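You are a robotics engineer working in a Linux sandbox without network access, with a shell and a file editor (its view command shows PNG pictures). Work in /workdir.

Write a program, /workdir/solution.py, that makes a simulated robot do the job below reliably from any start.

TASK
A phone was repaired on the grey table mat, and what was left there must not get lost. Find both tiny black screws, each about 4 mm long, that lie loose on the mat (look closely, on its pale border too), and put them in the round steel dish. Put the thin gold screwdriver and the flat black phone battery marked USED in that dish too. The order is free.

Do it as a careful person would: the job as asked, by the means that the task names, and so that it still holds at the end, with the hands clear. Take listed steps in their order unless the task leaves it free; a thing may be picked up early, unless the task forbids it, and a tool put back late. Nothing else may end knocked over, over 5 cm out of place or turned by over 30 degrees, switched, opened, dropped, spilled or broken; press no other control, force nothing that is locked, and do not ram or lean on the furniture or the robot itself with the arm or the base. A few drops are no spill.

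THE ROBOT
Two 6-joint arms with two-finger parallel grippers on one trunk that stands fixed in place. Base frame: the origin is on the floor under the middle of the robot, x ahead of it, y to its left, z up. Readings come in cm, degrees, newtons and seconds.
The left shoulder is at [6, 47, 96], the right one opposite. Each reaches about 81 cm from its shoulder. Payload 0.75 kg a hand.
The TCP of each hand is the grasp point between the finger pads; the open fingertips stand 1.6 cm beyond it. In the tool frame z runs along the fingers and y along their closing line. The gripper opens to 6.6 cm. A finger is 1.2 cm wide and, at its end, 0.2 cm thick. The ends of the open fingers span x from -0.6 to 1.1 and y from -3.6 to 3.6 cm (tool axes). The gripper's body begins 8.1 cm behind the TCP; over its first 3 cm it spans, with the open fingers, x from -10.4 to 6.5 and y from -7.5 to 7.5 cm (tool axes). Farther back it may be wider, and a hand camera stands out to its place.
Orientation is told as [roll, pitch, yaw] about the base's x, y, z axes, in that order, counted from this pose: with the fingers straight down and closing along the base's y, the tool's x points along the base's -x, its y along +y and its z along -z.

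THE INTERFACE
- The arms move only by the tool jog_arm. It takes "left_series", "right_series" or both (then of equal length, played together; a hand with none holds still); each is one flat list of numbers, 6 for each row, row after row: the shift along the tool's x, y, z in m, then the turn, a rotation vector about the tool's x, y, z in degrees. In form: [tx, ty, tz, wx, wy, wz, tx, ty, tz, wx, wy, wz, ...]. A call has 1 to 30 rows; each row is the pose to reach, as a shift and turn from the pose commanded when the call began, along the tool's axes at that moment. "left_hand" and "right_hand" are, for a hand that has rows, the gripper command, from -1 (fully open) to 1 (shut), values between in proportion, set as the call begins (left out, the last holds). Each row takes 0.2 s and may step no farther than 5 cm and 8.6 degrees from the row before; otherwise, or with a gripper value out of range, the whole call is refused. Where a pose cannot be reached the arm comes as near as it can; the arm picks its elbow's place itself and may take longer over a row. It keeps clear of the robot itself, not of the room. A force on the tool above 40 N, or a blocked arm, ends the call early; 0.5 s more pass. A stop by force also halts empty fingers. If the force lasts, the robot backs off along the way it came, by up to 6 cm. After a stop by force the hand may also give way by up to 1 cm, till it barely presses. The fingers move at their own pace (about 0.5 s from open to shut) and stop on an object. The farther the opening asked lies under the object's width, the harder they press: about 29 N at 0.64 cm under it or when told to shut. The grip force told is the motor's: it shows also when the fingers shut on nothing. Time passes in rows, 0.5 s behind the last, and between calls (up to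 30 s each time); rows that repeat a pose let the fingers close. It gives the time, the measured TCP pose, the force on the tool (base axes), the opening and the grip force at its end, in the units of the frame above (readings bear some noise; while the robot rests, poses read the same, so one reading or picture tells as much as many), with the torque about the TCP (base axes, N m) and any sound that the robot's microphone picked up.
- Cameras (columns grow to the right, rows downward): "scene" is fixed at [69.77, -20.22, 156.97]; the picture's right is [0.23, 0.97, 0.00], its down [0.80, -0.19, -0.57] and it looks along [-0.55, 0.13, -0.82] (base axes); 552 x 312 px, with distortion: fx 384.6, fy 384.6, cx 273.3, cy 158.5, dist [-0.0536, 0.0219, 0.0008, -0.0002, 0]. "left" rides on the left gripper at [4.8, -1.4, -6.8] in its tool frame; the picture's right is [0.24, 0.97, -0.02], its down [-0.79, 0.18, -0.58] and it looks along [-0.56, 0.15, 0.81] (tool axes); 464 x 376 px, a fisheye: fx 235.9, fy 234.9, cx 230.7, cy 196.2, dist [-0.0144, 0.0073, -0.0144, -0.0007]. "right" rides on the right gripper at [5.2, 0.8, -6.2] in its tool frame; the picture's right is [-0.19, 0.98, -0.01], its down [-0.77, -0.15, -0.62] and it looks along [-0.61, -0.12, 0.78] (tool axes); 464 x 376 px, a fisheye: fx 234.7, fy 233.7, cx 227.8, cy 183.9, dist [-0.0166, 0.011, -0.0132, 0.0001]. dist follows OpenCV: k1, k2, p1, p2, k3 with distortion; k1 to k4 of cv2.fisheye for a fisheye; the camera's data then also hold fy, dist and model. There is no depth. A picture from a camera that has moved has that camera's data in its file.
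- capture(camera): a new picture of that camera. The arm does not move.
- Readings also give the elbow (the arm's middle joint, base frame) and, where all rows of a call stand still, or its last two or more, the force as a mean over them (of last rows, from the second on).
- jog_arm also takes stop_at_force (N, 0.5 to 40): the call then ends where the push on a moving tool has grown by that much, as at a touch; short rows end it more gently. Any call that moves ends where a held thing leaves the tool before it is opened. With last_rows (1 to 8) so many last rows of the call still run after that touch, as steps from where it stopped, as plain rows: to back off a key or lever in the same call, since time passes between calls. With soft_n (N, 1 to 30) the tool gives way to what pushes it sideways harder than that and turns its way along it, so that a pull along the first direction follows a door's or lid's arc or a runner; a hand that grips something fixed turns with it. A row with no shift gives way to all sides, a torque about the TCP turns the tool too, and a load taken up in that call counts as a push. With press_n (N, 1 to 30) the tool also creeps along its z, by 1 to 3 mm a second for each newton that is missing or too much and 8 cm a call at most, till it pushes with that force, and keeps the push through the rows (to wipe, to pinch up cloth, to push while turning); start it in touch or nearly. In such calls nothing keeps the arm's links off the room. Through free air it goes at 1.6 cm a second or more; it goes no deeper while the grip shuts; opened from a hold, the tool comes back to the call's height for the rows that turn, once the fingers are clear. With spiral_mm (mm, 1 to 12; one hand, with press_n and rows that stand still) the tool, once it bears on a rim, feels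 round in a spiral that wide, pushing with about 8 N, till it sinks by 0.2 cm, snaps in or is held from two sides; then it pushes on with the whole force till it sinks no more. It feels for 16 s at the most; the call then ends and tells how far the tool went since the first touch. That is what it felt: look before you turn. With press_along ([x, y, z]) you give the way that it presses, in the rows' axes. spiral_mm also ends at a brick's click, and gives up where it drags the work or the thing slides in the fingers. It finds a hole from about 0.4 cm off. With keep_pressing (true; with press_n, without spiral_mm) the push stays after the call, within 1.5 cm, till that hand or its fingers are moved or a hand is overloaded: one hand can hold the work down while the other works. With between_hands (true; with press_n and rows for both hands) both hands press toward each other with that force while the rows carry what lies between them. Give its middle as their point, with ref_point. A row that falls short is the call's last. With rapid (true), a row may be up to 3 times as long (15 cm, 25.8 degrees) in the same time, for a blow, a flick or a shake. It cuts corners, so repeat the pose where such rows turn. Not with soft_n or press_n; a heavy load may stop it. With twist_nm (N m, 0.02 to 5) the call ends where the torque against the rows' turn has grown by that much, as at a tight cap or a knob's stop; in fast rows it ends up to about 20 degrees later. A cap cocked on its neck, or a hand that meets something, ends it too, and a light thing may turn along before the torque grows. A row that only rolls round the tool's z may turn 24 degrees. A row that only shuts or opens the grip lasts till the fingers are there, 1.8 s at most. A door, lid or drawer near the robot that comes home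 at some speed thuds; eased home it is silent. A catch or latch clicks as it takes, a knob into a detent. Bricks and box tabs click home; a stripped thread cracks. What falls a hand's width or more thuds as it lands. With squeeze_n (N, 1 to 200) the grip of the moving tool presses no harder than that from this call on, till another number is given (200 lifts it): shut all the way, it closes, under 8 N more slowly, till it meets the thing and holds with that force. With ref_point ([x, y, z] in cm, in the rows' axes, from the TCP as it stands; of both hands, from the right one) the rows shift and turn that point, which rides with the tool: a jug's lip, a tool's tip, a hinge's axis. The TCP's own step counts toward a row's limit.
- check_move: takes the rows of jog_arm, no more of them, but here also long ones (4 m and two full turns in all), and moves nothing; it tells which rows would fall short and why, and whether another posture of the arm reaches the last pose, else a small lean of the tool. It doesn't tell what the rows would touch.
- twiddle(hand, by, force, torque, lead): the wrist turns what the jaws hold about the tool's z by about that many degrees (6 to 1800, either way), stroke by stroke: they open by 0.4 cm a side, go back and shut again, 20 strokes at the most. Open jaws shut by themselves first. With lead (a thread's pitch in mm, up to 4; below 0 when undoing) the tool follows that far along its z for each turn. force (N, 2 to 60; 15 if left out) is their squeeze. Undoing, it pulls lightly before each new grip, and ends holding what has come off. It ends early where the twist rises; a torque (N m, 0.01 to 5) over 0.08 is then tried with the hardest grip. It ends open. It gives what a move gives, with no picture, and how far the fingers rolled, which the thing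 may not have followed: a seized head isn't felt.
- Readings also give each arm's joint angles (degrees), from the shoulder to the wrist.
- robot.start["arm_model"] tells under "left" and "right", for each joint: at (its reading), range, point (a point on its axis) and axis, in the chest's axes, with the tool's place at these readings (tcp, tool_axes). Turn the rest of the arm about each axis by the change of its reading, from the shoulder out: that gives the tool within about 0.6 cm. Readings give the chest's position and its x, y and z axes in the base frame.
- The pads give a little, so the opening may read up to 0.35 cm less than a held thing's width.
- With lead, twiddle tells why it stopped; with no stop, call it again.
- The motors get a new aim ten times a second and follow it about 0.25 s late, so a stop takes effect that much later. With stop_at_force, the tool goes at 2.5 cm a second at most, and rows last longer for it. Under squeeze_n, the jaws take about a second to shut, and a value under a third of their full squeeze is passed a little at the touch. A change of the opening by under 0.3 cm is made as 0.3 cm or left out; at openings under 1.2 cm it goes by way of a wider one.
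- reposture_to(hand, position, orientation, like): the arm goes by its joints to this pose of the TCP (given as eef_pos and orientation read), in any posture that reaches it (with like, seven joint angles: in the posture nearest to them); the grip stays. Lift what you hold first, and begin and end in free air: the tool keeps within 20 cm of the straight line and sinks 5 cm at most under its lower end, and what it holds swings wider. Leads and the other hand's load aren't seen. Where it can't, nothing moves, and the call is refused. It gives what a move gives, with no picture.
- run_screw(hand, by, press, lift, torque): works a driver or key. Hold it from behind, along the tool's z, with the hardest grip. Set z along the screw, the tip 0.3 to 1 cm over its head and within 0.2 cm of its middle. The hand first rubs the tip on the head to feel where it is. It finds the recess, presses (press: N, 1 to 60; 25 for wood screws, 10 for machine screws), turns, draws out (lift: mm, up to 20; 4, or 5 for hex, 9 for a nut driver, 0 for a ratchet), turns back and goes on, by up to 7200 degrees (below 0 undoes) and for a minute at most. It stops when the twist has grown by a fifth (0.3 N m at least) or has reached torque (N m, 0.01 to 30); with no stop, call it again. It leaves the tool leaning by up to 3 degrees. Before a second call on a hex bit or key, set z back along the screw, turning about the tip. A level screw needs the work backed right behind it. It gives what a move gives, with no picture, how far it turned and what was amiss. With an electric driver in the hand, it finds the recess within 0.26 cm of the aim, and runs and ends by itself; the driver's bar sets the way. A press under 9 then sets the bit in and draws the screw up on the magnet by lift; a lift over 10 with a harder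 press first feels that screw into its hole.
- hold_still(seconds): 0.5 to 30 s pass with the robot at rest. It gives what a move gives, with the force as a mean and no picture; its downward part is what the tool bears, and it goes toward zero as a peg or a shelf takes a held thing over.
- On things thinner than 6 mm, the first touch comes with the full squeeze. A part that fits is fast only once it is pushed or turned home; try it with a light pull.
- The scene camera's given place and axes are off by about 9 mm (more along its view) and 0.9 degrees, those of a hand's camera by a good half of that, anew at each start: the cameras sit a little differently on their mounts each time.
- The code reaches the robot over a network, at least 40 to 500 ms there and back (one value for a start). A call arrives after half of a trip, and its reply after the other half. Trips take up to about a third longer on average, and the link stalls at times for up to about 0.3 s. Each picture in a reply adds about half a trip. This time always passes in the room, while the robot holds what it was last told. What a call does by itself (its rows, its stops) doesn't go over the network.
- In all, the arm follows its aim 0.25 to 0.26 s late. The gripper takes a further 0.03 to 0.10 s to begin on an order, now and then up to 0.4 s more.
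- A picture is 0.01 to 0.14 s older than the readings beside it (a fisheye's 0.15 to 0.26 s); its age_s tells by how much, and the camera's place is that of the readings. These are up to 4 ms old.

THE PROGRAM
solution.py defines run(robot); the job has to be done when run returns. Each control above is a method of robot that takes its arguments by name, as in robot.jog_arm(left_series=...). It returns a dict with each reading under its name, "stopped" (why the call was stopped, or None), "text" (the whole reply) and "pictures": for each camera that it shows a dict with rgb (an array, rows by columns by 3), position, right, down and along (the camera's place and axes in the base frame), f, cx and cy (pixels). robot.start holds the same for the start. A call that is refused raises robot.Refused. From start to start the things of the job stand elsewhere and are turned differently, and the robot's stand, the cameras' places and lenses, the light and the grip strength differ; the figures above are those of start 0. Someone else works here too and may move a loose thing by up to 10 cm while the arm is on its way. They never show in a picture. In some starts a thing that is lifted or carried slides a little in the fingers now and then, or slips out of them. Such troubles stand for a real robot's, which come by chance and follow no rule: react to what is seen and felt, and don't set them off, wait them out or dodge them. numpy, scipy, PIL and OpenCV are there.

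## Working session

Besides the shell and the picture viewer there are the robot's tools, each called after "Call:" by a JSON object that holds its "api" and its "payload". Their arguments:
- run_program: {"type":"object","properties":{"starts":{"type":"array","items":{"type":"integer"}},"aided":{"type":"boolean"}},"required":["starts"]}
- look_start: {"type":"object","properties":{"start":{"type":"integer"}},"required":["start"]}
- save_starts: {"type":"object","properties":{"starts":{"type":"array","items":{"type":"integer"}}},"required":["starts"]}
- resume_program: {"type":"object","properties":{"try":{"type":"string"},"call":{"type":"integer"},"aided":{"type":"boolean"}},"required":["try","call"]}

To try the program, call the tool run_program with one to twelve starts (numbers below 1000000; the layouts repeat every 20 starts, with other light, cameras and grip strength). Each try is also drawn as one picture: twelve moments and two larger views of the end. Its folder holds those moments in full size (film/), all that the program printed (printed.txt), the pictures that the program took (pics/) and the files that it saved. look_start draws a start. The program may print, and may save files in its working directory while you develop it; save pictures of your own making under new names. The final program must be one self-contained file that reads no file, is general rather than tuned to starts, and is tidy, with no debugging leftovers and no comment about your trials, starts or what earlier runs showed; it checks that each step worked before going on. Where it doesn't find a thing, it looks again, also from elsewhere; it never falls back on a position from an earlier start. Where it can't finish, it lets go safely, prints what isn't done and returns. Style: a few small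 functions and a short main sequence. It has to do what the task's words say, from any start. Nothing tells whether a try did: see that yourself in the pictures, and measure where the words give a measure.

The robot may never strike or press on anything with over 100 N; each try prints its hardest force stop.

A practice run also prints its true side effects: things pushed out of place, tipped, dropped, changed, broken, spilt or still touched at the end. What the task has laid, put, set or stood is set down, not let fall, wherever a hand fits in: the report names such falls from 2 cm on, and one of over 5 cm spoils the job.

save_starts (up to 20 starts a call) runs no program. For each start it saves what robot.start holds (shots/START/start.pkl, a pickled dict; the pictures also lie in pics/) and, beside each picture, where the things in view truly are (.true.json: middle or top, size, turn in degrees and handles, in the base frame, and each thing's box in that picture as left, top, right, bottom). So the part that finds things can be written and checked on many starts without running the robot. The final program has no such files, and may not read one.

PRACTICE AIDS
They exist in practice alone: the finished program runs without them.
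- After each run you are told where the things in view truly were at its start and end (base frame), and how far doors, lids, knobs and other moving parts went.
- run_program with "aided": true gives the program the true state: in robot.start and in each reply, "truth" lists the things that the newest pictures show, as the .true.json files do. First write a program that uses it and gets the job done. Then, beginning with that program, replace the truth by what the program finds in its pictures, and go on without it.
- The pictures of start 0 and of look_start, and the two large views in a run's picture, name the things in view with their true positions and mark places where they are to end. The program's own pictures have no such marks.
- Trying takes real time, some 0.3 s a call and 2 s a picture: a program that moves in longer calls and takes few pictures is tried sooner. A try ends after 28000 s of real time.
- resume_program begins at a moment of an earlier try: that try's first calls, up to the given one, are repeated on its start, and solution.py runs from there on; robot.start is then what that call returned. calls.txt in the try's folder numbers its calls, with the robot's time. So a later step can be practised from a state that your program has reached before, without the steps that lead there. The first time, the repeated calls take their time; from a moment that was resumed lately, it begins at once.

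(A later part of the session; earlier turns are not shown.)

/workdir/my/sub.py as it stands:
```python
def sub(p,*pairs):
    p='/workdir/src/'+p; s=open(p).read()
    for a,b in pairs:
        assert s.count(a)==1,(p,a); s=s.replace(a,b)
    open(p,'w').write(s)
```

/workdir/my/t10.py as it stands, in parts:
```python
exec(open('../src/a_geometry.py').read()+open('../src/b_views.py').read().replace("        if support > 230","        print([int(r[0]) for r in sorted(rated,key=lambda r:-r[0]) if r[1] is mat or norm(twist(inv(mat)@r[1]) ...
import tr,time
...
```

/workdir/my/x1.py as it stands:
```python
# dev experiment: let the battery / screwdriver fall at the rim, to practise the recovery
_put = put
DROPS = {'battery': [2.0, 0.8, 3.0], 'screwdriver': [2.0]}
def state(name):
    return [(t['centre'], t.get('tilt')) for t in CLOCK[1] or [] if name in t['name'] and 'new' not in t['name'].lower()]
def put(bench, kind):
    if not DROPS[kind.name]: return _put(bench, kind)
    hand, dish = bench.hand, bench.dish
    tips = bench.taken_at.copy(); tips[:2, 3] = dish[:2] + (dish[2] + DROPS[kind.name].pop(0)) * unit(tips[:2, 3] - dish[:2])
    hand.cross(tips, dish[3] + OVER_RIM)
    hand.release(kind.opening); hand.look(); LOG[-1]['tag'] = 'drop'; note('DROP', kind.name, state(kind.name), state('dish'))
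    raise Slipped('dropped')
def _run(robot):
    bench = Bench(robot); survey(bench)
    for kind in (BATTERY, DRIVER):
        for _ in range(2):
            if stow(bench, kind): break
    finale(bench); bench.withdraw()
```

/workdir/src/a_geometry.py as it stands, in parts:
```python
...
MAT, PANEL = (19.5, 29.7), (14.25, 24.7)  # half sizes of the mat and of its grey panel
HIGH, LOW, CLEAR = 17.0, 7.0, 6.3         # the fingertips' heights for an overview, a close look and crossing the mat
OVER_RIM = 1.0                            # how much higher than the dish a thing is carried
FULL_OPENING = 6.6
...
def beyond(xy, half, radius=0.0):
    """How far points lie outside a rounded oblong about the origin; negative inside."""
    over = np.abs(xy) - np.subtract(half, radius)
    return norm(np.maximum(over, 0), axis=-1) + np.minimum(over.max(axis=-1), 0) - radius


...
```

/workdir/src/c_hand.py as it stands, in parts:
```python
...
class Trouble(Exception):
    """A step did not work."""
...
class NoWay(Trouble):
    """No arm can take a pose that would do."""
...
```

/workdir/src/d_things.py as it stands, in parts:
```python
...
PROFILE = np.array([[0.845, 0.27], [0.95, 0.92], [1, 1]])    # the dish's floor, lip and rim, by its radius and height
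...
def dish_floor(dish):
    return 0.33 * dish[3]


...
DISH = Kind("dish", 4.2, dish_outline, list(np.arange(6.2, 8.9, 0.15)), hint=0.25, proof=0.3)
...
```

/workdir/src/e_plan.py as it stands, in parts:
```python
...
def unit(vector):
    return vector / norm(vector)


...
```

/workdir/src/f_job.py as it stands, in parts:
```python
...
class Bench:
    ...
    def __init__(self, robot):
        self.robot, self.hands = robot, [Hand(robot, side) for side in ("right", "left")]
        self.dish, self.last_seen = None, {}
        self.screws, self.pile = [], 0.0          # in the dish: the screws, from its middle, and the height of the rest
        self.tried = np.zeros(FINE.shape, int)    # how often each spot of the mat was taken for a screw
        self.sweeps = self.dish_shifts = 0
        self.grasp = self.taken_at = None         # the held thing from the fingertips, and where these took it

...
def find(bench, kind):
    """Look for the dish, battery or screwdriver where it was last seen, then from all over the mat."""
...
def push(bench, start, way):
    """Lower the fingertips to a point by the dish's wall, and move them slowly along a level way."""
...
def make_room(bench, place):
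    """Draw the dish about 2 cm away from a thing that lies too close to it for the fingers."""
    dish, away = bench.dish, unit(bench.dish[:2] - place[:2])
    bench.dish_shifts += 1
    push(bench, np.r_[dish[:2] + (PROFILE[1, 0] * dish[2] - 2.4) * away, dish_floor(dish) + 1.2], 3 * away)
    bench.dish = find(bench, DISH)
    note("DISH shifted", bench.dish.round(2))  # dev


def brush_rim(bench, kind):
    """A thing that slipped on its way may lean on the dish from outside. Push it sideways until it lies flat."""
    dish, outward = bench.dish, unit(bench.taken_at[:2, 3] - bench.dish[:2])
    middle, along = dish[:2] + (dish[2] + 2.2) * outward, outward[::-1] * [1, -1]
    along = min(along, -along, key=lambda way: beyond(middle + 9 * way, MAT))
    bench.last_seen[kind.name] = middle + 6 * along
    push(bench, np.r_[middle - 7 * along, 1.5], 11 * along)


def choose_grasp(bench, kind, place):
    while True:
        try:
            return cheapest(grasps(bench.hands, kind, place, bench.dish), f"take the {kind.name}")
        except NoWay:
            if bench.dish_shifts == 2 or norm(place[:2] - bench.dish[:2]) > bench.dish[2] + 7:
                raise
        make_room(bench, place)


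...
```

Call:
{"api": "run_program", "payload": {"starts": [39,15,3], "aided": true}}

```text
start 39: the program ran to its end; ended at 666 s after 383 calls; force stops 0; side effects: none; picture: runs/013_start39/film.png
truly, at the start (base frame, cm): steel parts dish middle [40.8, -6.9, 80.0], turned 14.0 degrees; precision screwdriver middle [35.5, 8.6, 78.3], turned -24.0 degrees; used phone battery middle [32.0, -24.9, 78.1], turned -33.0 degrees; screwdriver swivel cap middle [33.3, 3.6, 78.3], turned to -0.0 degrees (shut 0.0, open 360.0); table mat middle [45.6, -0.7, 77.8], turned -95.0 degrees; red glasses middle [46.1, 20.3, 79.9], turned -64.0 degrees; red glasses left arm middle [46.5, 20.1, 78.6], turned to -0.0 degrees (shut 0.0, open 84.0); red glasses right arm middle [46.3, 20.9, 78.4], turned to -0.0 degrees (shut 0.0, open 84.0); black glasses middle [53.2, 18.1, 79.8], turned -51.0 degrees; black glasses left arm middle [53.7, 18.0, 78.5], turned to -0.0 degrees (shut 0.0, open 84.0); black glasses right arm middle [53.4, 18.8, 78.4], turned to -0.0 degrees (shut 0.0, open 84.0); green phone middle [56.9, -4.9, 78.4], turned 173.0 degrees; black pry stick middle [69.6, -11.1, 78.1], turned -97.0 degrees
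truly, at the end (base frame, cm): steel parts dish middle [40.4, -4.6, 80.0], turned 8.0 degrees; tiny screw middle [29.3, -13.2, 78.1], turned 90.0 degrees; precision screwdriver middle [40.9, -3.4, 80.0], turned -87.0 degrees; used phone battery middle [39.5, -5.0, 79.5], turned 141.0 degrees; red glasses middle [46.1, 20.3, 79.9], turned -64.0 degrees; red glasses right arm middle [46.3, 20.9, 78.4], turned to -0.0 degrees (shut 0.0, open 84.0); red glasses left arm middle [46.5, 20.1, 78.6], turned to -0.0 degrees (shut 0.0, open 84.0)
truly, parts that move: screwdriver swivel cap turns from 0 (shut) to 360 (open) degrees: -0 at the start, -0.2 to 59.4 on the way, 58.9 at the end; red glasses left arm turns from 0 (shut) to 84 (open) degrees: -0 at the start, -0 to -0 on the way, -0 at the end; red glasses right arm turns from 0 (shut) to 84 (open) degrees: -0 at the start, -0 to -0 on the way, -0 at the end; black glasses left arm turns from 0 (shut) to 84 (open) degrees: -0 at the start, -0 to -0 on the way, -0 at the end; black glasses right arm turns from 0 (shut) to 84 (open) degrees: -0 at the start, -0 to -0 on the way, -0 at the end; glasses case lid turns from 0 (shut) to 95 (open) degrees: -0 at the start, -0 to -0 on the way, -0 at the end; phone volume rocker turns from 0 (shut) to 3 (open) degrees: -0 at the start, -0 to -0 on the way, 0 at the end; phone power button slides from 0 (shut) to 1 (open) mm: -0 at the start, -0 to -0 on the way, -0 at the end
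the right hand has lost what it held
dropped
the battery was not found
dropped
dropped

start 15: the program ran to its end; ended at 531 s after 311 calls; force stops 0; side effects: used phone battery was let fall 3 cm into its place; picture: runs/013_start15/film.png
truly, at the start (base frame, cm): steel parts dish middle [50.8, -59.1, 78.6], turned -86.0 degrees; precision screwdriver middle [64.5, -44.2, 76.7], turned -136.0 degrees; used phone battery middle [40.9, -72.2, 76.5], turned -125.0 degrees; table mat middle [63.1, -60.1, 76.2], turned -139.0 degrees
truly, at the end (base frame, cm): steel parts dish middle [53.4, -57.3, 78.6], turned -82.0 degrees; precision screwdriver middle [54.2, -57.5, 78.2], turned -102.0 degrees; used phone battery middle [45.8, -63.1, 76.5], turned -150.0 degrees
truly, parts that move: red glasses left arm turns from 0 (shut) to 84 (open) degrees: -0 at the start, -0 to -0 on the way, -0 at the end; black glasses left arm turns from 0 (shut) to 84 (open) degrees: -0 at the start, -0 to -0 on the way, -0 at the end; black glasses right arm turns from 0 (shut) to 84 (open) degrees: -0 at the start, -0 to -0 on the way, -0 at the end; red glasses right arm turns from 0 (shut) to 84 (open) degrees: -0 at the start, -0 to -0 on the way, -0 at the end; screwdriver swivel cap turns from 0 (shut) to 360 (open) degrees: -0 at the start, -1.1 to -0 on the way, -1.1 at the end; phone volume rocker turns from 0 (shut) to 3 (open) degrees: 0 at the start, 0 to 0 on the way, 0 at the end; phone power button slides from 0 (shut) to 1 (open) mm: -0 at the start, -0 to -0 on the way, -0 at the end; spray button slides from 0 (shut) to 5 (open) mm: -0 at the start, -0 to -0 on the way, -0 at the end
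dropped
the battery is no longer where it was seen
dropped
the battery was not found
there is no way to take the battery
there is no way to take the battery
dropped

start 3: the program ran to its end; ended at 549 s after 309 calls; force stops 0; side effects: used phone battery was let fall 2 cm into its place; picture: runs/013_start3/film.png
truly, at the start (base frame, cm): steel parts dish middle [38.4, 3.4, 78.8], turned 93.0 degrees; precision screwdriver middle [30.5, 21.4, 77.0], turned 10.0 degrees; used phone battery middle [43.8, -10.5, 76.8], turned -6.0 degrees; table mat middle [41.0, 12.4, 76.5], turned -89.0 degrees; green phone middle [52.7, 9.5, 77.1], turned 179.0 degrees; red glasses middle [39.2, 33.4, 78.4], turned -58.0 degrees; red glasses left arm middle [39.6, 33.2, 77.2], turned to -0.0 degrees (shut 0.0, open 84.0); black glasses middle [46.5, 31.9, 78.5], turned -45.0 degrees; red glasses right arm middle [39.3, 34.0, 77.1], turned to -0.0 degrees (shut 0.0, open 84.0); black glasses left arm middle [47.1, 32.0, 77.2], turned to -0.0 degrees (shut 0.0, open 84.0); black glasses right arm middle [46.6, 32.7, 77.1], turned to -0.0 degrees (shut 0.0, open 84.0)
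truly, at the end (base frame, cm): steel parts dish middle [38.4, 3.4, 78.8], turned 92.0 degrees; precision screwdriver middle [38.2, 4.2, 78.5], turned -144.0 degrees; used phone battery middle [48.0, 0.1, 77.5], turned -27.0 degrees; red glasses middle [39.2, 33.4, 78.4], turned -58.0 degrees; red glasses right arm middle [39.3, 34.0, 77.1], turned to -0.0 degrees (shut 0.0, open 84.0); red glasses left arm middle [39.6, 33.2, 77.2], turned to -0.0 degrees (shut 0.0, open 84.0); black glasses middle [46.5, 31.9, 78.5], turned -45.0 degrees; black glasses right arm middle [46.6, 32.7, 77.1], turned to -0.0 degrees (shut 0.0, open 84.0); black glasses left arm middle [47.1, 32.0, 77.2], turned to -0.0 degrees (shut 0.0, open 84.0); glasses case lid middle [63.5, 51.5, 79.7], turned to -0.0 degrees (shut 0.0, open 95.0); glasses case middle [63.6, 51.5, 77.4], turned -89.0 degrees
truly, parts that move: red glasses left arm turns from 0 (shut) to 84 (open) degrees: -0 at the start, -0 to -0 on the way, -0 at the end; red glasses right arm turns from 0 (shut) to 84 (open) degrees: -0 at the start, -0 to -0 on the way, -0 at the end; black glasses left arm turns from 0 (shut) to 84 (open) degrees: -0 at the start, -0 to -0 on the way, -0 at the end; black glasses right arm turns from 0 (shut) to 84 (open) degrees: -0 at the start, -0 to -0 on the way, -0 at the end; glasses case lid turns from 0 (shut) to 95 (open) degrees: -0 at the start, -0 to -0 on the way, -0 at the end; screwdriver swivel cap turns from 0 (shut) to 360 (open) degrees: -0 at the start, -0 to 32.8 on the way, 32.8 at the end; phone volume rocker turns from 0 (shut) to 3 (open) degrees: -0 at the start, -0 to -0 on the way, 0 at the end; phone power button slides from 0 (shut) to 1 (open) mm: -0 at the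 start, -0 to -0 on the way, -0 at the end
the battery is no longer where it was seen
dropped
the battery was not found
the battery was not found
the battery was not found
dropped
```

```bash
cd /workdir && for s in 39 15 3; do echo == $s; grep -E "^(SAY|DROP|DISH|HELD|PLACED|sight batt|locate battery 2)|view" runs/013_start$s/trace.txt | awk '/view/{v=$1;next}{print v,$0}' | cut -c1-150 | sed 's/  */ /g' | head -32; done
```

```text
== 39
view1 sight battery 1 [-11.32 -25.38 61.88 0.32] 0.81 1.0
view8 locate battery 2 [-11.3 -25.3] 0.64
view8 sight battery 2 [-11.26 -25.38 62.11 0.26] 0.91 1.0
view9 sight battery 1 [-11.27 -25.34 62.05 0.21] 0.88 1.0
view10 sight battery 1 [-11.22 -25.33 62.07 0.21] 0.9 1.0
view10 HELD battery 5.37
view10 SAY the right hand has lost what it held
view14 locate battery 2 [-11.5 -25.7] 0.62
view14 sight battery 2 [-11.5 -25.74 61.09 0.28] 0.91 1.0
view15 sight battery 1 [-11.48 -25.71 61.12 0.24] 0.87 1.0
view16 sight battery 1 [-11.48 -25.69 61.07 0.23] 0.9 1.0
view16 HELD battery 5.37
view17 DROP battery [([36.8, -14.4, 80.7], 53)] [([40.8, -6.9, 80.0], 0)]
view17 SAY dropped
view21 locate battery 2 [ -7.7 -12.7] 0.24
view21 locate battery 2 [ -5.7 -13.9] 0.2
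view23 sight battery 1 [ -7.15 -13.45 71.89 0.35] 0.4 1.0
view23 sight battery 1 [ -7.18 -14.1 69.45 1.65] 0.32 1.0
view25 sight battery 1 [ 11.27 2.55 355.43 0.36] 0.31 1.0
view25 sight battery 1 [10.13 1.58 -1.96 1.9 ] 0.38 1.0
view27 sight battery 1 [ 4.53 24.73 55.77 0.35] 0.28 1.0
view27 sight battery 1 [ 4.1 22.29 36.13 1.71] 0.21 1.0
view28 sight battery 1 [ 9.49 -9.09 175.28 0.35] 0.26 1.0
view28 sight battery 1 [ 7.86 -8.53 175.94 1.7 ] 0.24 1.0
view36 SAY the battery was not found
view40 locate battery 2 [ -2.7 -17.5] 0.53
view40 sight battery 2 [ -2.58 -17.48 32.33 0.27] 0.93 1.0
view41 sight battery 1 [ -2.6 -17.46 32.65 0.24] 0.84 1.0
view42 sight battery 1 [ -2.57 -17.47 32.59 0.22] 0.87 1.0
view42 HELD battery 5.37
view43 DROP battery [([41.9, -16.2, 78.1], 0)] [([40.8, -6.9, 80.0], 0)]
view43 SAY dropped
== 15
view1 sight battery 1 [ -5.4 -24.73 13.24 0.35] 0.67 1.0
view8 locate battery 2 [ -5.3 -24.7] 0.53
view8 sight battery 2 [ -5.29 -24.79 13.27 0.28] 0.88 1.0
view9 sight battery 1 [ -5.23 -24.78 13.47 0.22] 0.82 1.0
view10 sight battery 1 [ -5.21 -24.78 13.51 0.23] 0.79 1.0
view10 HELD battery 5.37
view11 DROP battery [([44.6, -66.1, 76.6], 3)] [([50.8, -59.1, 78.6], 0)]
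view11 SAY dropped
view15 locate battery 2 [ -7.5 -18.1] 0.5
view15 sight battery 2 [ -7.5 -18.02 14.34 0.37] 0.86 1.0
view17 DISH shifted [-8.5 -7.29 7.73 4.3 ]
view19 DISH shifted [-8.5 -5.68 7.72 4.35]
view20 sight battery 1 [ -7.54 -18.03 12.44 0.37] 0.11 1.0
view21 sight battery 1 [ -7.52 -18.03 12.35 0.37] 0.1 1.0
view21 SAY the battery is no longer where it was seen
view25 locate battery 2 [-13.7 -20.9] 0.54
view25 sight battery 2 [-13.71 -20.87 12.3 0.29] 0.87 1.0
view26 sight battery 1 [-13.68 -20.85 12.22 0.26] 0.87 1.0
view27 sight battery 1 [-13.67 -20.84 12.24 0.26] 0.87 1.0
view27 HELD battery 5.41
view28 DROP battery [([45.6, -61.9, 78.8], 62)] [([53.2, -57.2, 78.6], 0)]
view28 SAY dropped
view32 locate battery 2 [ -8.7 -13.3] 0.26
view32 locate battery 2 [ -9.9 -14.5] 0.27
view41 sight battery 1 [ 4.17 21.03 32.93 0.35] 0.25 1.0
view44 SAY the battery was not found
view48 locate battery 2 [ -9.1 -15.1] 0.49
view48 sight battery 2 [ -8.99 -15.17 348.85 0.26] 0.92 1.0
view48 SAY there is no way to take the battery
view50 locate battery 2 [ -9.1 -15.1] 0.42
view50 sight battery 2 [ -9. -15.19 348.85 0.3 ] 0.81 1.0
view50 SAY there is no way to take the battery
== 3
view1 sight battery 1 [ 2.17 -23.15 82.36 0.34] 0.79 1.0
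view1 sight battery 1 [ 2.27 -23.13 82.81 0.34] 0.79 1.0
view8 locate battery 2 [ 2.3 -23.1] 0.63
view8 sight battery 2 [ 2.35 -23.15 82.76 0.2 ] 0.89 1.0
view9 sight battery 1 [ 2.39 -22.97 88.99 0.2 ] 0.11 1.0
view10 sight battery 1 [ 2.35 -22.97 89.72 0.2 ] 0.08 1.0
view10 SAY the battery is no longer where it was seen
view14 locate battery 2 [ 11.3 -19.1] 0.49
view14 sight battery 2 [ 11.25 -19.08 77.68 0.35] 0.77 1.0
view15 sight battery 1 [ 11.41 -19.14 77.72 0.28] 0.59 1.0
view16 sight battery 1 [ 11.4 -19.14 77.82 0.29] 0.59 1.0
view16 HELD battery 5.4
view17 DROP battery [([47.1, -0.3, 79.4], 47)] [([38.4, 3.4, 78.8], 0)]
view17 SAY dropped
view21 locate battery 2 [12.7 -8.7] 0.21
view21 locate battery 2 [ 10.9 -10.7] 0.21
view24 sight battery 1 [12.84 -9.28 -1.88 0.36] 0.26 0.81
view25 sight battery 1 [ 13.16 2.65 178.32 0.34] 0.38 1.0
view25 sight battery 1 [ 11.87 1.36 179.12 1.75] 0.25 1.0
view26 sight battery 1 [ 6.93 -8.09 17.15 0.35] 0.17 1.0
view26 sight battery 1 [ 4.02 -4.59 43.32 1.83] 0.26 1.0
view31 sight battery 1 [ 11.33 -9.22 180.5 0.35] 0.24 1.0
view31 sight battery 1 [ 9.88 -8.7 179.67 1.72] 0.22 1.0
view33 sight battery 1 [ 4.46 -16.82 324.96 0.36] 0.28 1.0
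view33 sight battery 1 [ 3.26 -15.07 325.24 1.72] 0.34 1.0
view36 SAY the battery was not found
view40 locate battery 2 [ 7.3 -12.9] 0.26
view40 locate battery 2 [ 6.3 -12.9] 0.35
view40 sight battery 2 [ 6.11 -12.97 59.04 1.99] 0.47 1.0
view41 sight battery 1 [ 5.89 -12.79 58.27 2.17] 0.44 1.0
view42 sight battery 1 [ 7.18 -11.96 61.11 0.36] 0.38 1.0
view42 sight battery 1 [ 8.98 -8.26 243.26 1.8 ] 0.21 1.0
```

```bash
cd /workdir/my && python3 - <<'E'
from sub import sub
sub('f_job.py',
('''    dish, away = bench.dish, unit(bench.dish[:2] - place[:2])
    bench.dish_shifts += 1
    push(bench, np.r_[dish[:2] + (PROFILE[1, 0] * dish[2] - 2.4) * away, dish_floor(dish) + 1.2], 3 * away)
    bench.dish = find(bench, DISH)
''','''    dish, away = bench.dish, unit(bench.dish[:2] - place[:2])
    if norm(bench.dish_shift + 2 * away) > 4.4:
        raise NoWay("the dish is in the way and may not be shifted any farther")
    push(bench, np.r_[dish[:2] + (PROFILE[1, 0] * dish[2] - 2.4) * away, dish_floor(dish) + 1.2], 3.4 * away)
    bench.dish = find(bench, DISH)
    bench.dish_shift += bench.dish[:2] - dish[:2]
    if norm(bench.dish[:2] - dish[:2]) < 0.5:
        raise Trouble("the dish did not give way")
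'''),
('''        self.sweeps = self.dish_shifts = 0
''','''        self.sweeps, self.dish_shift = 0, np.zeros(2)
'''),
('if bench.dish_shifts == 2 or norm','if norm'),
('along = min(along, -along, key=lambda way: beyond(middle + 9 * way, MAT))','along = min(along, -along, key=lambda way: (beyond(middle + 9 * way, MAT) > -5, way[0]))'),
)
sub('a_geometry.py',('OVER_RIM = 1.0 ','OVER_RIM = 1.1 '))
E
cd .. && ./build.sh
```

```text
1105 solution.py
```

Call:
{"api": "run_program", "payload": {"starts": [40,42,46,50,51,56,58,48]}}

```text
start 40: the program ran to its end; ended at 975 s after 611 calls; force stops 0; side effects: screw on the floor; picture: runs/014_start40/film.png
truly, at the start (base frame, cm): steel parts dish middle [34.0, -8.2, 79.1], turned -139.0 degrees; precision screwdriver middle [35.7, 12.3, 77.2], turned 28.0 degrees; used phone battery middle [40.3, -24.0, 77.0], turned 77.0 degrees; screwdriver swivel cap middle [38.3, 7.5, 77.2], turned to 0.0 degrees (shut 0.0, open 360.0); table mat middle [44.2, 1.0, 76.7], turned -94.0 degrees; red glasses middle [44.3, 22.0, 78.7], turned -63.0 degrees; red glasses left arm middle [44.7, 21.7, 77.4], turned to -0.0 degrees (shut 0.0, open 84.0); red glasses right arm middle [44.5, 22.6, 77.2], turned to -0.0 degrees (shut 0.0, open 84.0); black glasses middle [51.4, 19.9, 78.6], turned -50.0 degrees; green phone middle [55.5, -3.0, 77.3], turned 174.0 degrees; black glasses left arm middle [52.0, 19.8, 77.4], turned to -0.0 degrees (shut 0.0, open 84.0); black glasses right arm middle [51.6, 20.6, 77.2], turned to -0.0 degrees (shut 0.0, open 84.0); charging plug middle [68.6, -29.1, 77.0], turned 30.0 degrees; black pry stick middle [68.8, -8.9, 76.9], turned -108.0 degrees; new phone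 battery middle [73.1, 7.8, 76.8], turned -73.0 degrees
truly, at the end (base frame, cm): steel parts dish middle [34.0, -8.2, 79.1], turned -139.0 degrees; precision screwdriver middle [33.4, -7.3, 79.1], turned 116.0 degrees; used phone battery middle [33.7, -7.6, 78.5], turned 144.0 degrees; red glasses middle [44.3, 22.0, 78.7], turned -63.0 degrees; red glasses right arm middle [44.5, 22.6, 77.2], turned to -0.0 degrees (shut 0.0, open 84.0); red glasses left arm middle [44.7, 21.8, 77.4], turned to -0.0 degrees (shut 0.0, open 84.0); black glasses middle [51.4, 19.9, 78.6], turned -50.0 degrees; black glasses right arm middle [51.6, 20.6, 77.2], turned to -0.0 degrees (shut 0.0, open 84.0)
truly, parts that move: screwdriver swivel cap turns from 0 (shut) to 360 (open) degrees: 0 at the start, -2.4 to 0 on the way, -2.4 at the end; red glasses left arm turns from 0 (shut) to 84 (open) degrees: -0 at the start, -0 to -0 on the way, -0 at the end; red glasses right arm turns from 0 (shut) to 84 (open) degrees: -0 at the start, -0 to -0 on the way, -0 at the end; black glasses left arm turns from 0 (shut) to 84 (open) degrees: -0 at the start, -0 to -0 on the way, -0 at the end; black glasses right arm turns from 0 (shut) to 84 (open) degrees: -0 at the start, -0 to -0 on the way, -0 at the end; phone volume rocker turns from 0 (shut) to 3 (open) degrees: 0 at the start, 0 to 0 on the way, 0 at the end; phone power button slides from 0 (shut) to 1 (open) mm: -0 at the start, -0 to -0 on the way, -0 at the end; spray button slides from 0 (shut) to 5 (open) mm: -0 at the start, -0 to -0 on the way, -0 at the end
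the fingers did not get the screw
a screw was not found
the battery is no longer where it was seen
a screw was not found
a screw was not found
Not done: screw

start 42: the program ran to its end; ended at 427 s after 255 calls; force stops 0; side effects: none; picture: runs/014_start42/film.png
truly, at the start (base frame, cm): steel parts dish middle [44.9, -9.3, 79.3], turned 141.0 degrees; precision screwdriver middle [38.5, 12.9, 77.4], turned -57.0 degrees; used phone battery middle [34.2, -24.6, 77.2], turned 88.0 degrees; table mat middle [49.4, 1.5, 76.9], turned -95.0 degrees; red glasses middle [49.7, 22.5, 78.9], turned -64.0 degrees; red glasses left arm middle [50.1, 22.3, 77.6], turned to -0.0 degrees (shut 0.0, open 84.0); red glasses right arm middle [49.9, 23.1, 77.5], turned to -0.0 degrees (shut 0.0, open 84.0); black glasses middle [56.8, 20.3, 78.9], turned -51.0 degrees; black glasses left arm middle [57.4, 20.3, 77.6], turned to -0.0 degrees (shut 0.0, open 84.0); black glasses right arm middle [57.0, 21.1, 77.5], turned to -0.0 degrees (shut 0.0, open 84.0); green phone middle [60.7, -2.6, 77.5], turned 173.0 degrees
truly, at the end (base frame, cm): steel parts dish middle [44.9, -9.3, 79.3], turned 141.0 degrees; precision screwdriver middle [45.3, -8.1, 79.3], turned -84.0 degrees; used phone battery middle [44.8, -8.8, 78.7], turned 104.0 degrees; red glasses middle [49.7, 22.5, 78.9], turned -64.0 degrees; red glasses right arm middle [50.0, 23.1, 77.5], turned to -0.0 degrees (shut 0.0, open 84.0); red glasses left arm middle [50.1, 22.3, 77.6], turned to -0.0 degrees (shut 0.0, open 84.0)
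truly, parts that move: red glasses left arm turns from 0 (shut) to 84 (open) degrees: -0 at the start, -0 to -0 on the way, -0 at the end; red glasses right arm turns from 0 (shut) to 84 (open) degrees: -0 at the start, -0 to -0 on the way, -0 at the end; black glasses left arm turns from 0 (shut) to 84 (open) degrees: -0 at the start, -0 to -0 on the way, -0 at the end; black glasses right arm turns from 0 (shut) to 84 (open) degrees: -0 at the start, -0 to -0 on the way, -0 at the end; screwdriver swivel cap turns from 0 (shut) to 360 (open) degrees: -0 at the start, -0 to 0.1 on the way, 0.1 at the end; phone volume rocker turns from 0 (shut) to 3 (open) degrees: 0 at the start, 0 to 0 on the way, 0 at the end; glasses case lid turns from 0 (shut) to 95 (open) degrees: -0 at the start, -0 to -0 on the way, -0 at the end; phone power button slides from 0 (shut) to 1 (open) mm: -0 at the start, -0 to -0 on the way, -0 at the end
All four things are in the dish.

start 46: the program ran to its end; ended at 520 s after 312 calls; force stops 0; side effects: none; picture: runs/014_start46/film.png
truly, at the start (base frame, cm): steel parts dish middle [44.6, 9.3, 79.1], turned -87.0 degrees; precision screwdriver middle [36.9, 20.2, 77.5], turned -145.0 degrees; used phone battery middle [36.6, -15.6, 77.2], turned 97.0 degrees; screwdriver swivel cap middle [33.8, 24.7, 77.5], turned to -0.0 degrees (shut 0.0, open 360.0); table mat middle [49.9, 9.5, 77.0], turned -83.0 degrees; red glasses middle [46.1, 30.1, 78.9], turned -53.0 degrees; red glasses left arm middle [46.6, 30.0, 77.7], turned to -0.0 degrees (shut 0.0, open 84.0); red glasses right arm middle [46.3, 30.8, 77.5], turned to -0.0 degrees (shut 0.0, open 84.0); black glasses middle [53.5, 29.4,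 79.0], turned -39.0 degrees; black glasses left arm middle [54.1, 29.5, 77.7], turned to -0.0 degrees (shut 0.0, open 84.0); black glasses right arm middle [53.6, 30.2, 77.5], turned to -0.0 degrees (shut 0.0, open 84.0)
truly, at the end (base frame, cm): steel parts dish middle [44.5, 9.3, 79.1], turned -90.0 degrees; precision screwdriver middle [45.0, 9.0, 79.2], turned -134.0 degrees; used phone battery middle [45.0, 9.5, 78.6], turned 145.0 degrees; red glasses middle [46.1, 30.1, 78.9], turned -53.0 degrees; red glasses right arm middle [46.3, 30.8, 77.5], turned to -0.0 degrees (shut 0.0, open 84.0); red glasses left arm middle [46.6, 30.0, 77.7], turned to -0.0 degrees (shut 0.0, open 84.0); black glasses middle [53.5, 29.4, 79.0], turned -39.0 degrees; black glasses right arm middle [53.6, 30.2, 77.5], turned to -0.0 degrees (shut 0.0, open 84.0); black glasses left arm middle [54.1, 29.4, 77.7], turned to -0.0 degrees (shut 0.0, open 84.0)
truly, parts that move: screwdriver swivel cap turns from 0 (shut) to 360 (open) degrees: -0 at the start, -0 to -0 on the way, 0 at the end; red glasses left arm turns from 0 (shut) to 84 (open) degrees: -0 at the start, -0 to -0 on the way, -0 at the end; red glasses right arm turns from 0 (shut) to 84 (open) degrees: -0 at the start, -0 to -0 on the way, -0 at the end; black glasses left arm turns from 0 (shut) to 84 (open) degrees: -0 at the start, -0 to -0 on the way, -0 at the end; black glasses right arm turns from 0 (shut) to 84 (open) degrees: -0 at the start, -0 to -0 on the way, -0 at the end; glasses case lid turns from 0 (shut) to 95 (open) degrees: -0 at the start, -0 to -0 on the way, -0 at the end; phone volume rocker turns from 0 (shut) to 3 (open) degrees: -0 at the start, -0 to -0 on the way, 0 at the end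; phone power button slides from 0 (shut) to 1 (open) mm: -0 at the start, -0 to -0 on the way, -0 at the end
the battery is no longer where it was seen
All four things are in the dish.

start 50: the program ran to its end; ended at 414 s after 256 calls; force stops 0; side effects: none; picture: runs/014_start50/film.png
truly, at the start (base frame, cm): steel parts dish middle [44.5, -0.9, 80.0], turned 5.0 degrees; precision screwdriver middle [40.2, 18.7, 78.3], turned -178.0 degrees; used phone battery middle [47.6, -16.8, 78.1], turned 9.0 degrees; table mat middle [50.5, 5.5, 77.8], turned -94.0 degrees; red glasses middle [50.7, 26.5, 79.7], turned -63.0 degrees; red glasses left arm middle [51.1, 26.3, 78.5], turned to -0.0 degrees (shut 0.0, open 84.0); red glasses right arm middle [50.9, 27.1, 78.4], turned to -0.0 degrees (shut 0.0, open 84.0); black glasses middle [57.8, 24.3, 79.7], turned -50.0 degrees; green phone middle [61.8, 1.4, 78.4], turned 173.0 degrees; black glasses left arm middle [58.4, 24.3, 78.5], turned to -0.0 degrees (shut 0.0, open 84.0); black glasses right arm middle [58.0, 25.0, 78.3], turned to -0.0 degrees (shut 0.0, open 84.0)
truly, at the end (base frame, cm): steel parts dish middle [44.5, -0.9, 80.0], turned 6.0 degrees; precision screwdriver middle [44.8, -0.5, 80.1], turned -141.0 degrees; used phone battery middle [44.7, -0.7, 79.5], turned -40.0 degrees; red glasses middle [50.7, 26.5, 79.7], turned -63.0 degrees; red glasses right arm middle [51.0, 27.1, 78.4], turned to -0.0 degrees (shut 0.0, open 84.0); red glasses left arm middle [51.1, 26.3, 78.5], turned to -0.0 degrees (shut 0.0, open 84.0); black glasses middle [57.9, 24.3, 79.7], turned -50.0 degrees; black glasses right arm middle [58.1, 25.0, 78.3], turned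 to -0.0 degrees (shut 0.0, open 84.0)
truly, parts that move: red glasses left arm turns from 0 (shut) to 84 (open) degrees: -0 at the start, -0 to -0 on the way, -0 at the end; red glasses right arm turns from 0 (shut) to 84 (open) degrees: -0 at the start, -0 to -0 on the way, -0 at the end; black glasses left arm turns from 0 (shut) to 84 (open) degrees: -0 at the start, -0 to -0 on the way, -0 at the end; black glasses right arm turns from 0 (shut) to 84 (open) degrees: -0 at the start, -0 to -0 on the way, -0 at the end; screwdriver swivel cap turns from 0 (shut) to 360 (open) degrees: -0 at the start, -0 to 10.8 on the way, 10.6 at the end; phone volume rocker turns from 0 (shut) to 3 (open) degrees: -0 at the start, -0 to -0 on the way, 0 at the end; phone power button slides from 0 (shut) to 1 (open) mm: -0 at the start, -0 to -0 on the way, -0 at the end; glasses case lid turns from 0 (shut) to 95 (open) degrees: -0 at the start, -0 to -0 on the way, -0 at the end
All four things are in the dish.

start 51: the program ran to its end; ended at 399 s after 251 calls; force stops 0; side effects: none; picture: runs/014_start51/film.png
truly, at the start (base frame, cm): steel parts dish middle [38.9, 2.9, 80.0], turned -136.0 degrees; precision screwdriver middle [39.1, 15.6, 78.4], turned -110.0 degrees; used phone battery middle [35.9, -20.1, 78.2], turned -44.0 degrees; table mat middle [48.9, 5.3, 77.9], turned -88.0 degrees; red glasses middle [46.7, 26.2, 79.8], turned -57.0 degrees; red glasses left arm middle [47.2, 26.0, 78.6], turned to -0.0 degrees (shut 0.0, open 84.0); red glasses right arm middle [46.9, 26.8, 78.4], turned to -0.0 degrees (shut 0.0, open 84.0); black glasses middle [54.1, 24.9, 79.9], turned -44.0 degrees; black glasses left arm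 middle [54.7, 24.9, 78.6], turned to -0.0 degrees (shut 0.0, open 84.0); black glasses right arm middle [54.2, 25.7, 78.4], turned to -0.0 degrees (shut 0.0, open 84.0); green phone middle [60.7, 2.6, 78.5], turned -180.0 degrees; charging plug middle [79.3, -18.3, 78.1], turned 54.0 degrees
truly, at the end (base frame, cm): steel parts dish middle [38.9, 2.9, 80.0], turned -135.0 degrees; precision screwdriver middle [38.8, 2.6, 80.1], turned -143.0 degrees; used phone battery middle [38.5, 3.1, 79.5], turned -33.0 degrees; red glasses middle [46.7, 26.2, 79.8], turned -57.0 degrees; red glasses right arm middle [46.9, 26.8, 78.4], turned to -0.0 degrees (shut 0.0, open 84.0); red glasses left arm middle [47.2, 26.0, 78.6], turned to -0.0 degrees (shut 0.0, open 84.0); black glasses middle [54.1, 24.9, 79.9], turned -44.0 degrees; black glasses right arm middle [54.2, 25.7, 78.4], turned to -0.0 degrees (shut 0.0, open 84.0); black glasses left arm middle [54.7, 24.9, 78.6], turned to -0.0 degrees (shut 0.0, open 84.0)
truly, parts that move: red glasses left arm turns from 0 (shut) to 84 (open) degrees: -0 at the start, -0 to -0 on the way, -0 at the end; red glasses right arm turns from 0 (shut) to 84 (open) degrees: -0 at the start, -0 to -0 on the way, -0 at the end; black glasses left arm turns from 0 (shut) to 84 (open) degrees: -0 at the start, -0 to -0 on the way, -0 at the end; black glasses right arm turns from 0 (shut) to 84 (open) degrees: -0 at the start, -0 to -0 on the way, -0 at the end; screwdriver swivel cap turns from 0 (shut) to 360 (open) degrees: -0 at the start, -0.1 to -0 on the way, -0.1 at the end; phone volume rocker turns from 0 (shut) to 3 (open) degrees: 0 at the start, 0 to 0 on the way, 0 at the end; glasses case lid turns from 0 (shut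) to 95 (open) degrees: -0 at the start, -0 to -0 on the way, -0 at the end; phone power button slides from 0 (shut) to 1 (open) mm: -0 at the start, -0 to -0 on the way, -0 at the end
All four things are in the dish.

start 56: the program ran to its end; ended at 422 s after 263 calls; force stops 0; side effects: none; picture: runs/014_start56/film.png
truly, at the start (base frame, cm): steel parts dish middle [50.1, 54.9, 78.9], turned 53.0 degrees; precision screwdriver middle [40.7, 63.8, 77.0], turned 175.0 degrees; used phone battery middle [64.8, 51.7, 76.8], turned -31.0 degrees
truly, at the end (base frame, cm): steel parts dish middle [50.1, 54.8, 78.9], turned 53.0 degrees; precision screwdriver middle [49.6, 54.5, 78.9], turned 70.0 degrees; used phone battery middle [50.6, 54.3, 78.3], turned -111.0 degrees; screwdriver swivel cap middle [54.8, 52.6, 78.9], turned to 0.1 degrees (shut 0.0, open 360.0); table mat middle [56.1, 65.8, 76.5], turned -46.0 degrees
truly, parts that move: red glasses left arm turns from 0 (shut) to 84 (open) degrees: -0 at the start, -0 to -0 on the way, -0 at the end; red glasses right arm turns from 0 (shut) to 84 (open) degrees: -0 at the start, -0 to -0 on the way, -0 at the end; black glasses right arm turns from 0 (shut) to 84 (open) degrees: -0 at the start, -0 to -0 on the way, -0 at the end; black glasses left arm turns from 0 (shut) to 84 (open) degrees: -0 at the start, -0 to -0 on the way, -0 at the end; glasses case lid turns from 0 (shut) to 95 (open) degrees: -0 at the start, -0 to -0 on the way, -0 at the end; screwdriver swivel cap turns from 0 (shut) to 360 (open) degrees: 0 at the start, 0 to 0.1 on the way, 0.1 at the end; phone volume rocker turns from 0 (shut) to 3 (open) degrees: -0 at the start, -0 to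 -0 on the way, 0 at the end; phone power button slides from 0 (shut) to 1 (open) mm: -0 at the start, -0 to -0 on the way, -0 at the end
All four things are in the dish.

start 58: the program ran to its end; ended at 499 s after 254 calls; force stops 0; side effects: none; picture: runs/014_start58/film.png
truly, at the start (base frame, cm): steel parts dish middle [47.4, -7.7, 79.1], turned -5.0 degrees; precision screwdriver middle [39.2, 9.0, 77.5], turned 138.0 degrees; used phone battery middle [36.3, -22.6, 77.3], turned 21.0 degrees; table mat middle [49.3, -1.2, 77.0], turned -96.0 degrees; red glasses middle [50.2, 19.8, 79.0], turned -65.0 degrees; red glasses left arm middle [50.6, 19.6, 77.7], turned to -0.0 degrees (shut 0.0, open 84.0); red glasses right arm middle [50.4, 20.4, 77.6], turned to -0.0 degrees (shut 0.0, open 84.0); black glasses middle [57.2, 17.5, 79.0], turned -52.0 degrees; black glasses left arm middle [57.8, 17.4, 77.7], turned to -0.0 degrees (shut 0.0, open 84.0); green phone middle [60.5, -5.6, 77.6], turned 172.0 degrees; black glasses right arm middle [57.4, 18.2, 77.6], turned to -0.0 degrees (shut 0.0, open 84.0)
truly, at the end (base frame, cm): steel parts dish middle [47.3, -7.6, 79.1], turned -5.0 degrees; precision screwdriver middle [47.9, -5.5, 79.2], turned -83.0 degrees; used phone battery middle [47.3, -6.9, 78.6], turned -47.0 degrees; red glasses middle [50.2, 19.8, 79.0], turned -65.0 degrees; red glasses right arm middle [50.4, 20.4, 77.6], turned to -0.0 degrees (shut 0.0, open 84.0); red glasses left arm middle [50.6, 19.6, 77.7], turned to -0.0 degrees (shut 0.0, open 84.0)
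truly, parts that move: red glasses left arm turns from 0 (shut) to 84 (open) degrees: -0 at the start, -0 to -0 on the way, -0 at the end; red glasses right arm turns from 0 (shut) to 84 (open) degrees: -0 at the start, -0 to -0 on the way, -0 at the end; black glasses left arm turns from 0 (shut) to 84 (open) degrees: -0 at the start, -0 to -0 on the way, -0 at the end; black glasses right arm turns from 0 (shut) to 84 (open) degrees: -0 at the start, -0 to -0 on the way, -0 at the end; screwdriver swivel cap turns from 0 (shut) to 360 (open) degrees: -0 at the start, -16.7 to -0 on the way, -10.3 at the end; phone volume rocker turns from 0 (shut) to 3 (open) degrees: 0 at the start, 0 to 0 on the way, 0 at the end; glasses case lid turns from 0 (shut) to 95 (open) degrees: -0 at the start, -0 to -0 on the way, -0 at the end; phone power button slides from 0 (shut) to 1 (open) mm: -0 at the start, -0 to -0 on the way, -0 at the end
All four things are in the dish.

start 48: the program ran to its end; ended at 400 s after 264 calls; force stops 0; side effects: none; picture: runs/014_start48/film.png
truly, at the start (base frame, cm): steel parts dish middle [45.9, 3.0, 79.8], turned -176.0 degrees; precision screwdriver middle [35.5, 21.8, 78.2], turned 86.0 degrees; used phone battery middle [35.5, -15.7, 78.0], turned 11.0 degrees; screwdriver swivel cap middle [41.0, 21.5, 78.2], turned to -0.0 degrees (shut 0.0, open 360.0); table mat middle [48.3, 10.7, 77.7], turned -89.0 degrees; red glasses middle [46.4, 31.6, 79.7], turned -58.0 degrees; red glasses left arm middle [46.9, 31.4, 78.4], turned to -0.0 degrees (shut 0.0, open 84.0); red glasses right arm middle [46.6, 32.2, 78.3], turned to -0.0 degrees (shut 0.0, open 84.0); black glasses middle [53.7, 30.2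, 79.7], turned -44.0 degrees; black glasses left arm middle [54.3, 30.2, 78.4], turned to -0.0 degrees (shut 0.0, open 84.0); black glasses right arm middle [53.8, 30.9, 78.3], turned to -0.0 degrees (shut 0.0, open 84.0); green phone middle [60.0, 7.8, 78.3], turned 179.0 degrees
truly, at the end (base frame, cm): steel parts dish middle [45.9, 3.0, 79.8], turned -175.0 degrees; precision screwdriver middle [44.8, 4.7, 79.9], turned -48.0 degrees; used phone battery middle [45.7, 3.6, 79.3], turned -39.0 degrees; red glasses middle [46.4, 31.6, 79.7], turned -58.0 degrees; red glasses right arm middle [46.6, 32.2, 78.3], turned to -0.0 degrees (shut 0.0, open 84.0); red glasses left arm middle [46.9, 31.4, 78.4], turned to -0.0 degrees (shut 0.0, open 84.0); black glasses middle [53.7, 30.2, 79.7], turned -44.0 degrees; black glasses right arm middle [53.8, 30.9, 78.3], turned to -0.0 degrees (shut 0.0, open 84.0); black glasses left arm middle [54.3, 30.2, 78.4], turned to -0.0 degrees (shut 0.0, open 84.0)
truly, parts that move: screwdriver swivel cap turns from 0 (shut) to 360 (open) degrees: -0 at the start, -0 to 1.6 on the way, 1.6 at the end; red glasses left arm turns from 0 (shut) to 84 (open) degrees: -0 at the start, -0 to -0 on the way, -0 at the end; red glasses right arm turns from 0 (shut) to 84 (open) degrees: -0 at the start, -0 to -0 on the way, -0 at the end; black glasses left arm turns from 0 (shut) to 84 (open) degrees: -0 at the start, -0 to -0 on the way, -0 at the end; black glasses right arm turns from 0 (shut) to 84 (open) degrees: -0 at the start, -0 to -0 on the way, -0 at the end; glasses case lid turns from 0 (shut) to 95 (open) degrees: -0 at the start, -0 to -0 on the way, -0 at the end; phone power button slides from 0 (shut) to 1 (open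) mm: -0 at the start, -0 to -0 on the way, -0 at the end
All four things are in the dish.
```

```bash
cd /workdir; grep -n -B22 -A3 "did not get" runs/014_start40/trace.txt | cut -c1-150 | sed 's/lag \[[^]]*\]//; s/  */ /g'; cd my; python3 end.py 014
```

```text
50- call39 t76 r n5 [-13.76 -18.34 5.61] tilt 1 el 109 fz 5.2 F 5 op 3.29 
51- call40 t77 r n4 [-13.79 -18.35 4.97] tilt 1 el 109 fz 5.1 F 6 op 3.29 
52- view14 call41 right m96 corr [-0.02 -0. 0. ] ff True
53-speck 1 0.059 1.36 [-13.55 -18.22]
54- call42 t79 r n5 [-13.58 -18.13 3.37] tilt 0 el 110 fz 6.2 F 7 op 3.29 
55- call43 t81 r n4 [-13.61 -18.16 2.56] tilt 0 el 110 fz 6.6 F 8 op 3.29 
56- view15 call44 right m83 corr [-0.01 -0.04 0.03] ff True
57-speck 2 0.118 2.41 [-13.55 -18.15]
58- call45 t82 r n2 [-13.69 -18.28 2.5 ] tilt 0 el 110 fz 5.4 F 7 op 1.6 G
59- call46 t84 r n5 [-13.54 -18.16 1.24] tilt 0 el 111 fz 6.3 F 8 op 1.6 
60- call47 t86 r n4 [-13.58 -18.22 0.45] tilt 0 el 111 fz 6.7 F 8 op 1.6 
61- call48 t87 r n1 [-13.6 -18.28 0.22] tilt 0 el 111 fz 7.0 F 7 op 1.6 
62- call49 t88 r n1 [-13.59 -18.26 0.13] tilt 0 el 111 fz 5.4 F 5 op 1.6 
63- call50 t88 r n1 [-13.58 -18.26 0.01] tilt 0 el 111 fz 5.5 F 6 op 1.6 
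64- call51 t89 r n1 [-13.58 -18.25 -0.08] tilt 0 el 111 fz 6.7 F 7 op 1.6 
65- call52 t90 r n1 [-13.57 -18.23 -0.08] tilt 0 el 111 fz 9.5 F 10 op 1.6 
66- call53 t91 r n1 [-13.56 -18.23 -0.08] tilt 0 el 111 fz 13.0 F 13 op 1.6 
67- call54 t92 r n1 [-13.56 -18.23 -0.08] tilt 0 el 111 fz 11.3 F 11 op 1.6 
68-AIM screw [ 0.06 -0.01 0.08 -0.09 -0.28 0.31]
69- call55 t94 r n2 [-13.38 -18.28 -0.09] tilt 0 el 111 fz 14.0 F 16 op 0.49 G
70-SOUND heard: thud
71- call56 t95 r n2 [-13.37 -18.26 -0.08] tilt 0 el 111 fz 10.4 F 11 op 0.0 G
72:SAY the fingers did not get the screw
73-SOUND heard: thud
74- call57 t97 r n2 [-13.46 -18.2 -0.08] tilt 1 el 111 fz 0.4 F 2 op 1.6 G
75- call58 t98 r n5 [-13.55 -18.28 1.21] tilt 1 el 111 fz -9.7 F 15 op 1.6 
start40 views 211 F 31 sweep 155 [2.07, 1.73, 1.3, 1.17] speck 2.23 held [0.18, 5.38, 0.7] aim 0.13 down 0.19 share 0.57 0.05 0.78  SOUND 
start42 views 47 F 33 sweep 7 [4.45, 6.42] speck 2.17 held [0.32, 0.19, 5.4, 0.71] aim 0.13 down 0.68 share 0.61 0.90 0.81   
start46 views 54 F 37 sweep 8 [4.59, 5.75] speck 3.92 held [0.21, 0.36, 5.4, 0.69] aim 0.38 down 0.12 share 0.61 0.13 0.77   
start48 views 45 F 30 sweep 5 [2.12, 4.63] speck 2.96 held [0.21, 0.21, 5.38, 0.7] aim 0.14 down 0.13 share 0.62 0.69 0.69   
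start50 views 51 F 27 sweep 11 [1.92, 4.08] speck 2.87 held [0.18, 0.18, 5.37, 0.7] aim 0.10 down 0.38 share 0.52 0.76 0.71   
start51 views 48 F 29 sweep 7 [4.6, 1.14] speck 1.84 held [0.34, 0.2, 5.38, 0.7] aim 0.11 down 0.44 share 0.51 0.85 0.80   
start56 views 52 F 31 sweep 12 [1.15, 3.08] speck 1.66 held [0.34, 0.22, 5.39, 0.71] aim 0.14 down 0.15 share 0.61 0.84 0.73   
start58 views 43 F 25 sweep 3 [2.16, 2.26] speck 2.09 held [0.17, 0.17, 5.4, 0.7] aim 0.09 down 0.78 share 0.55 0.74 0.80   
```

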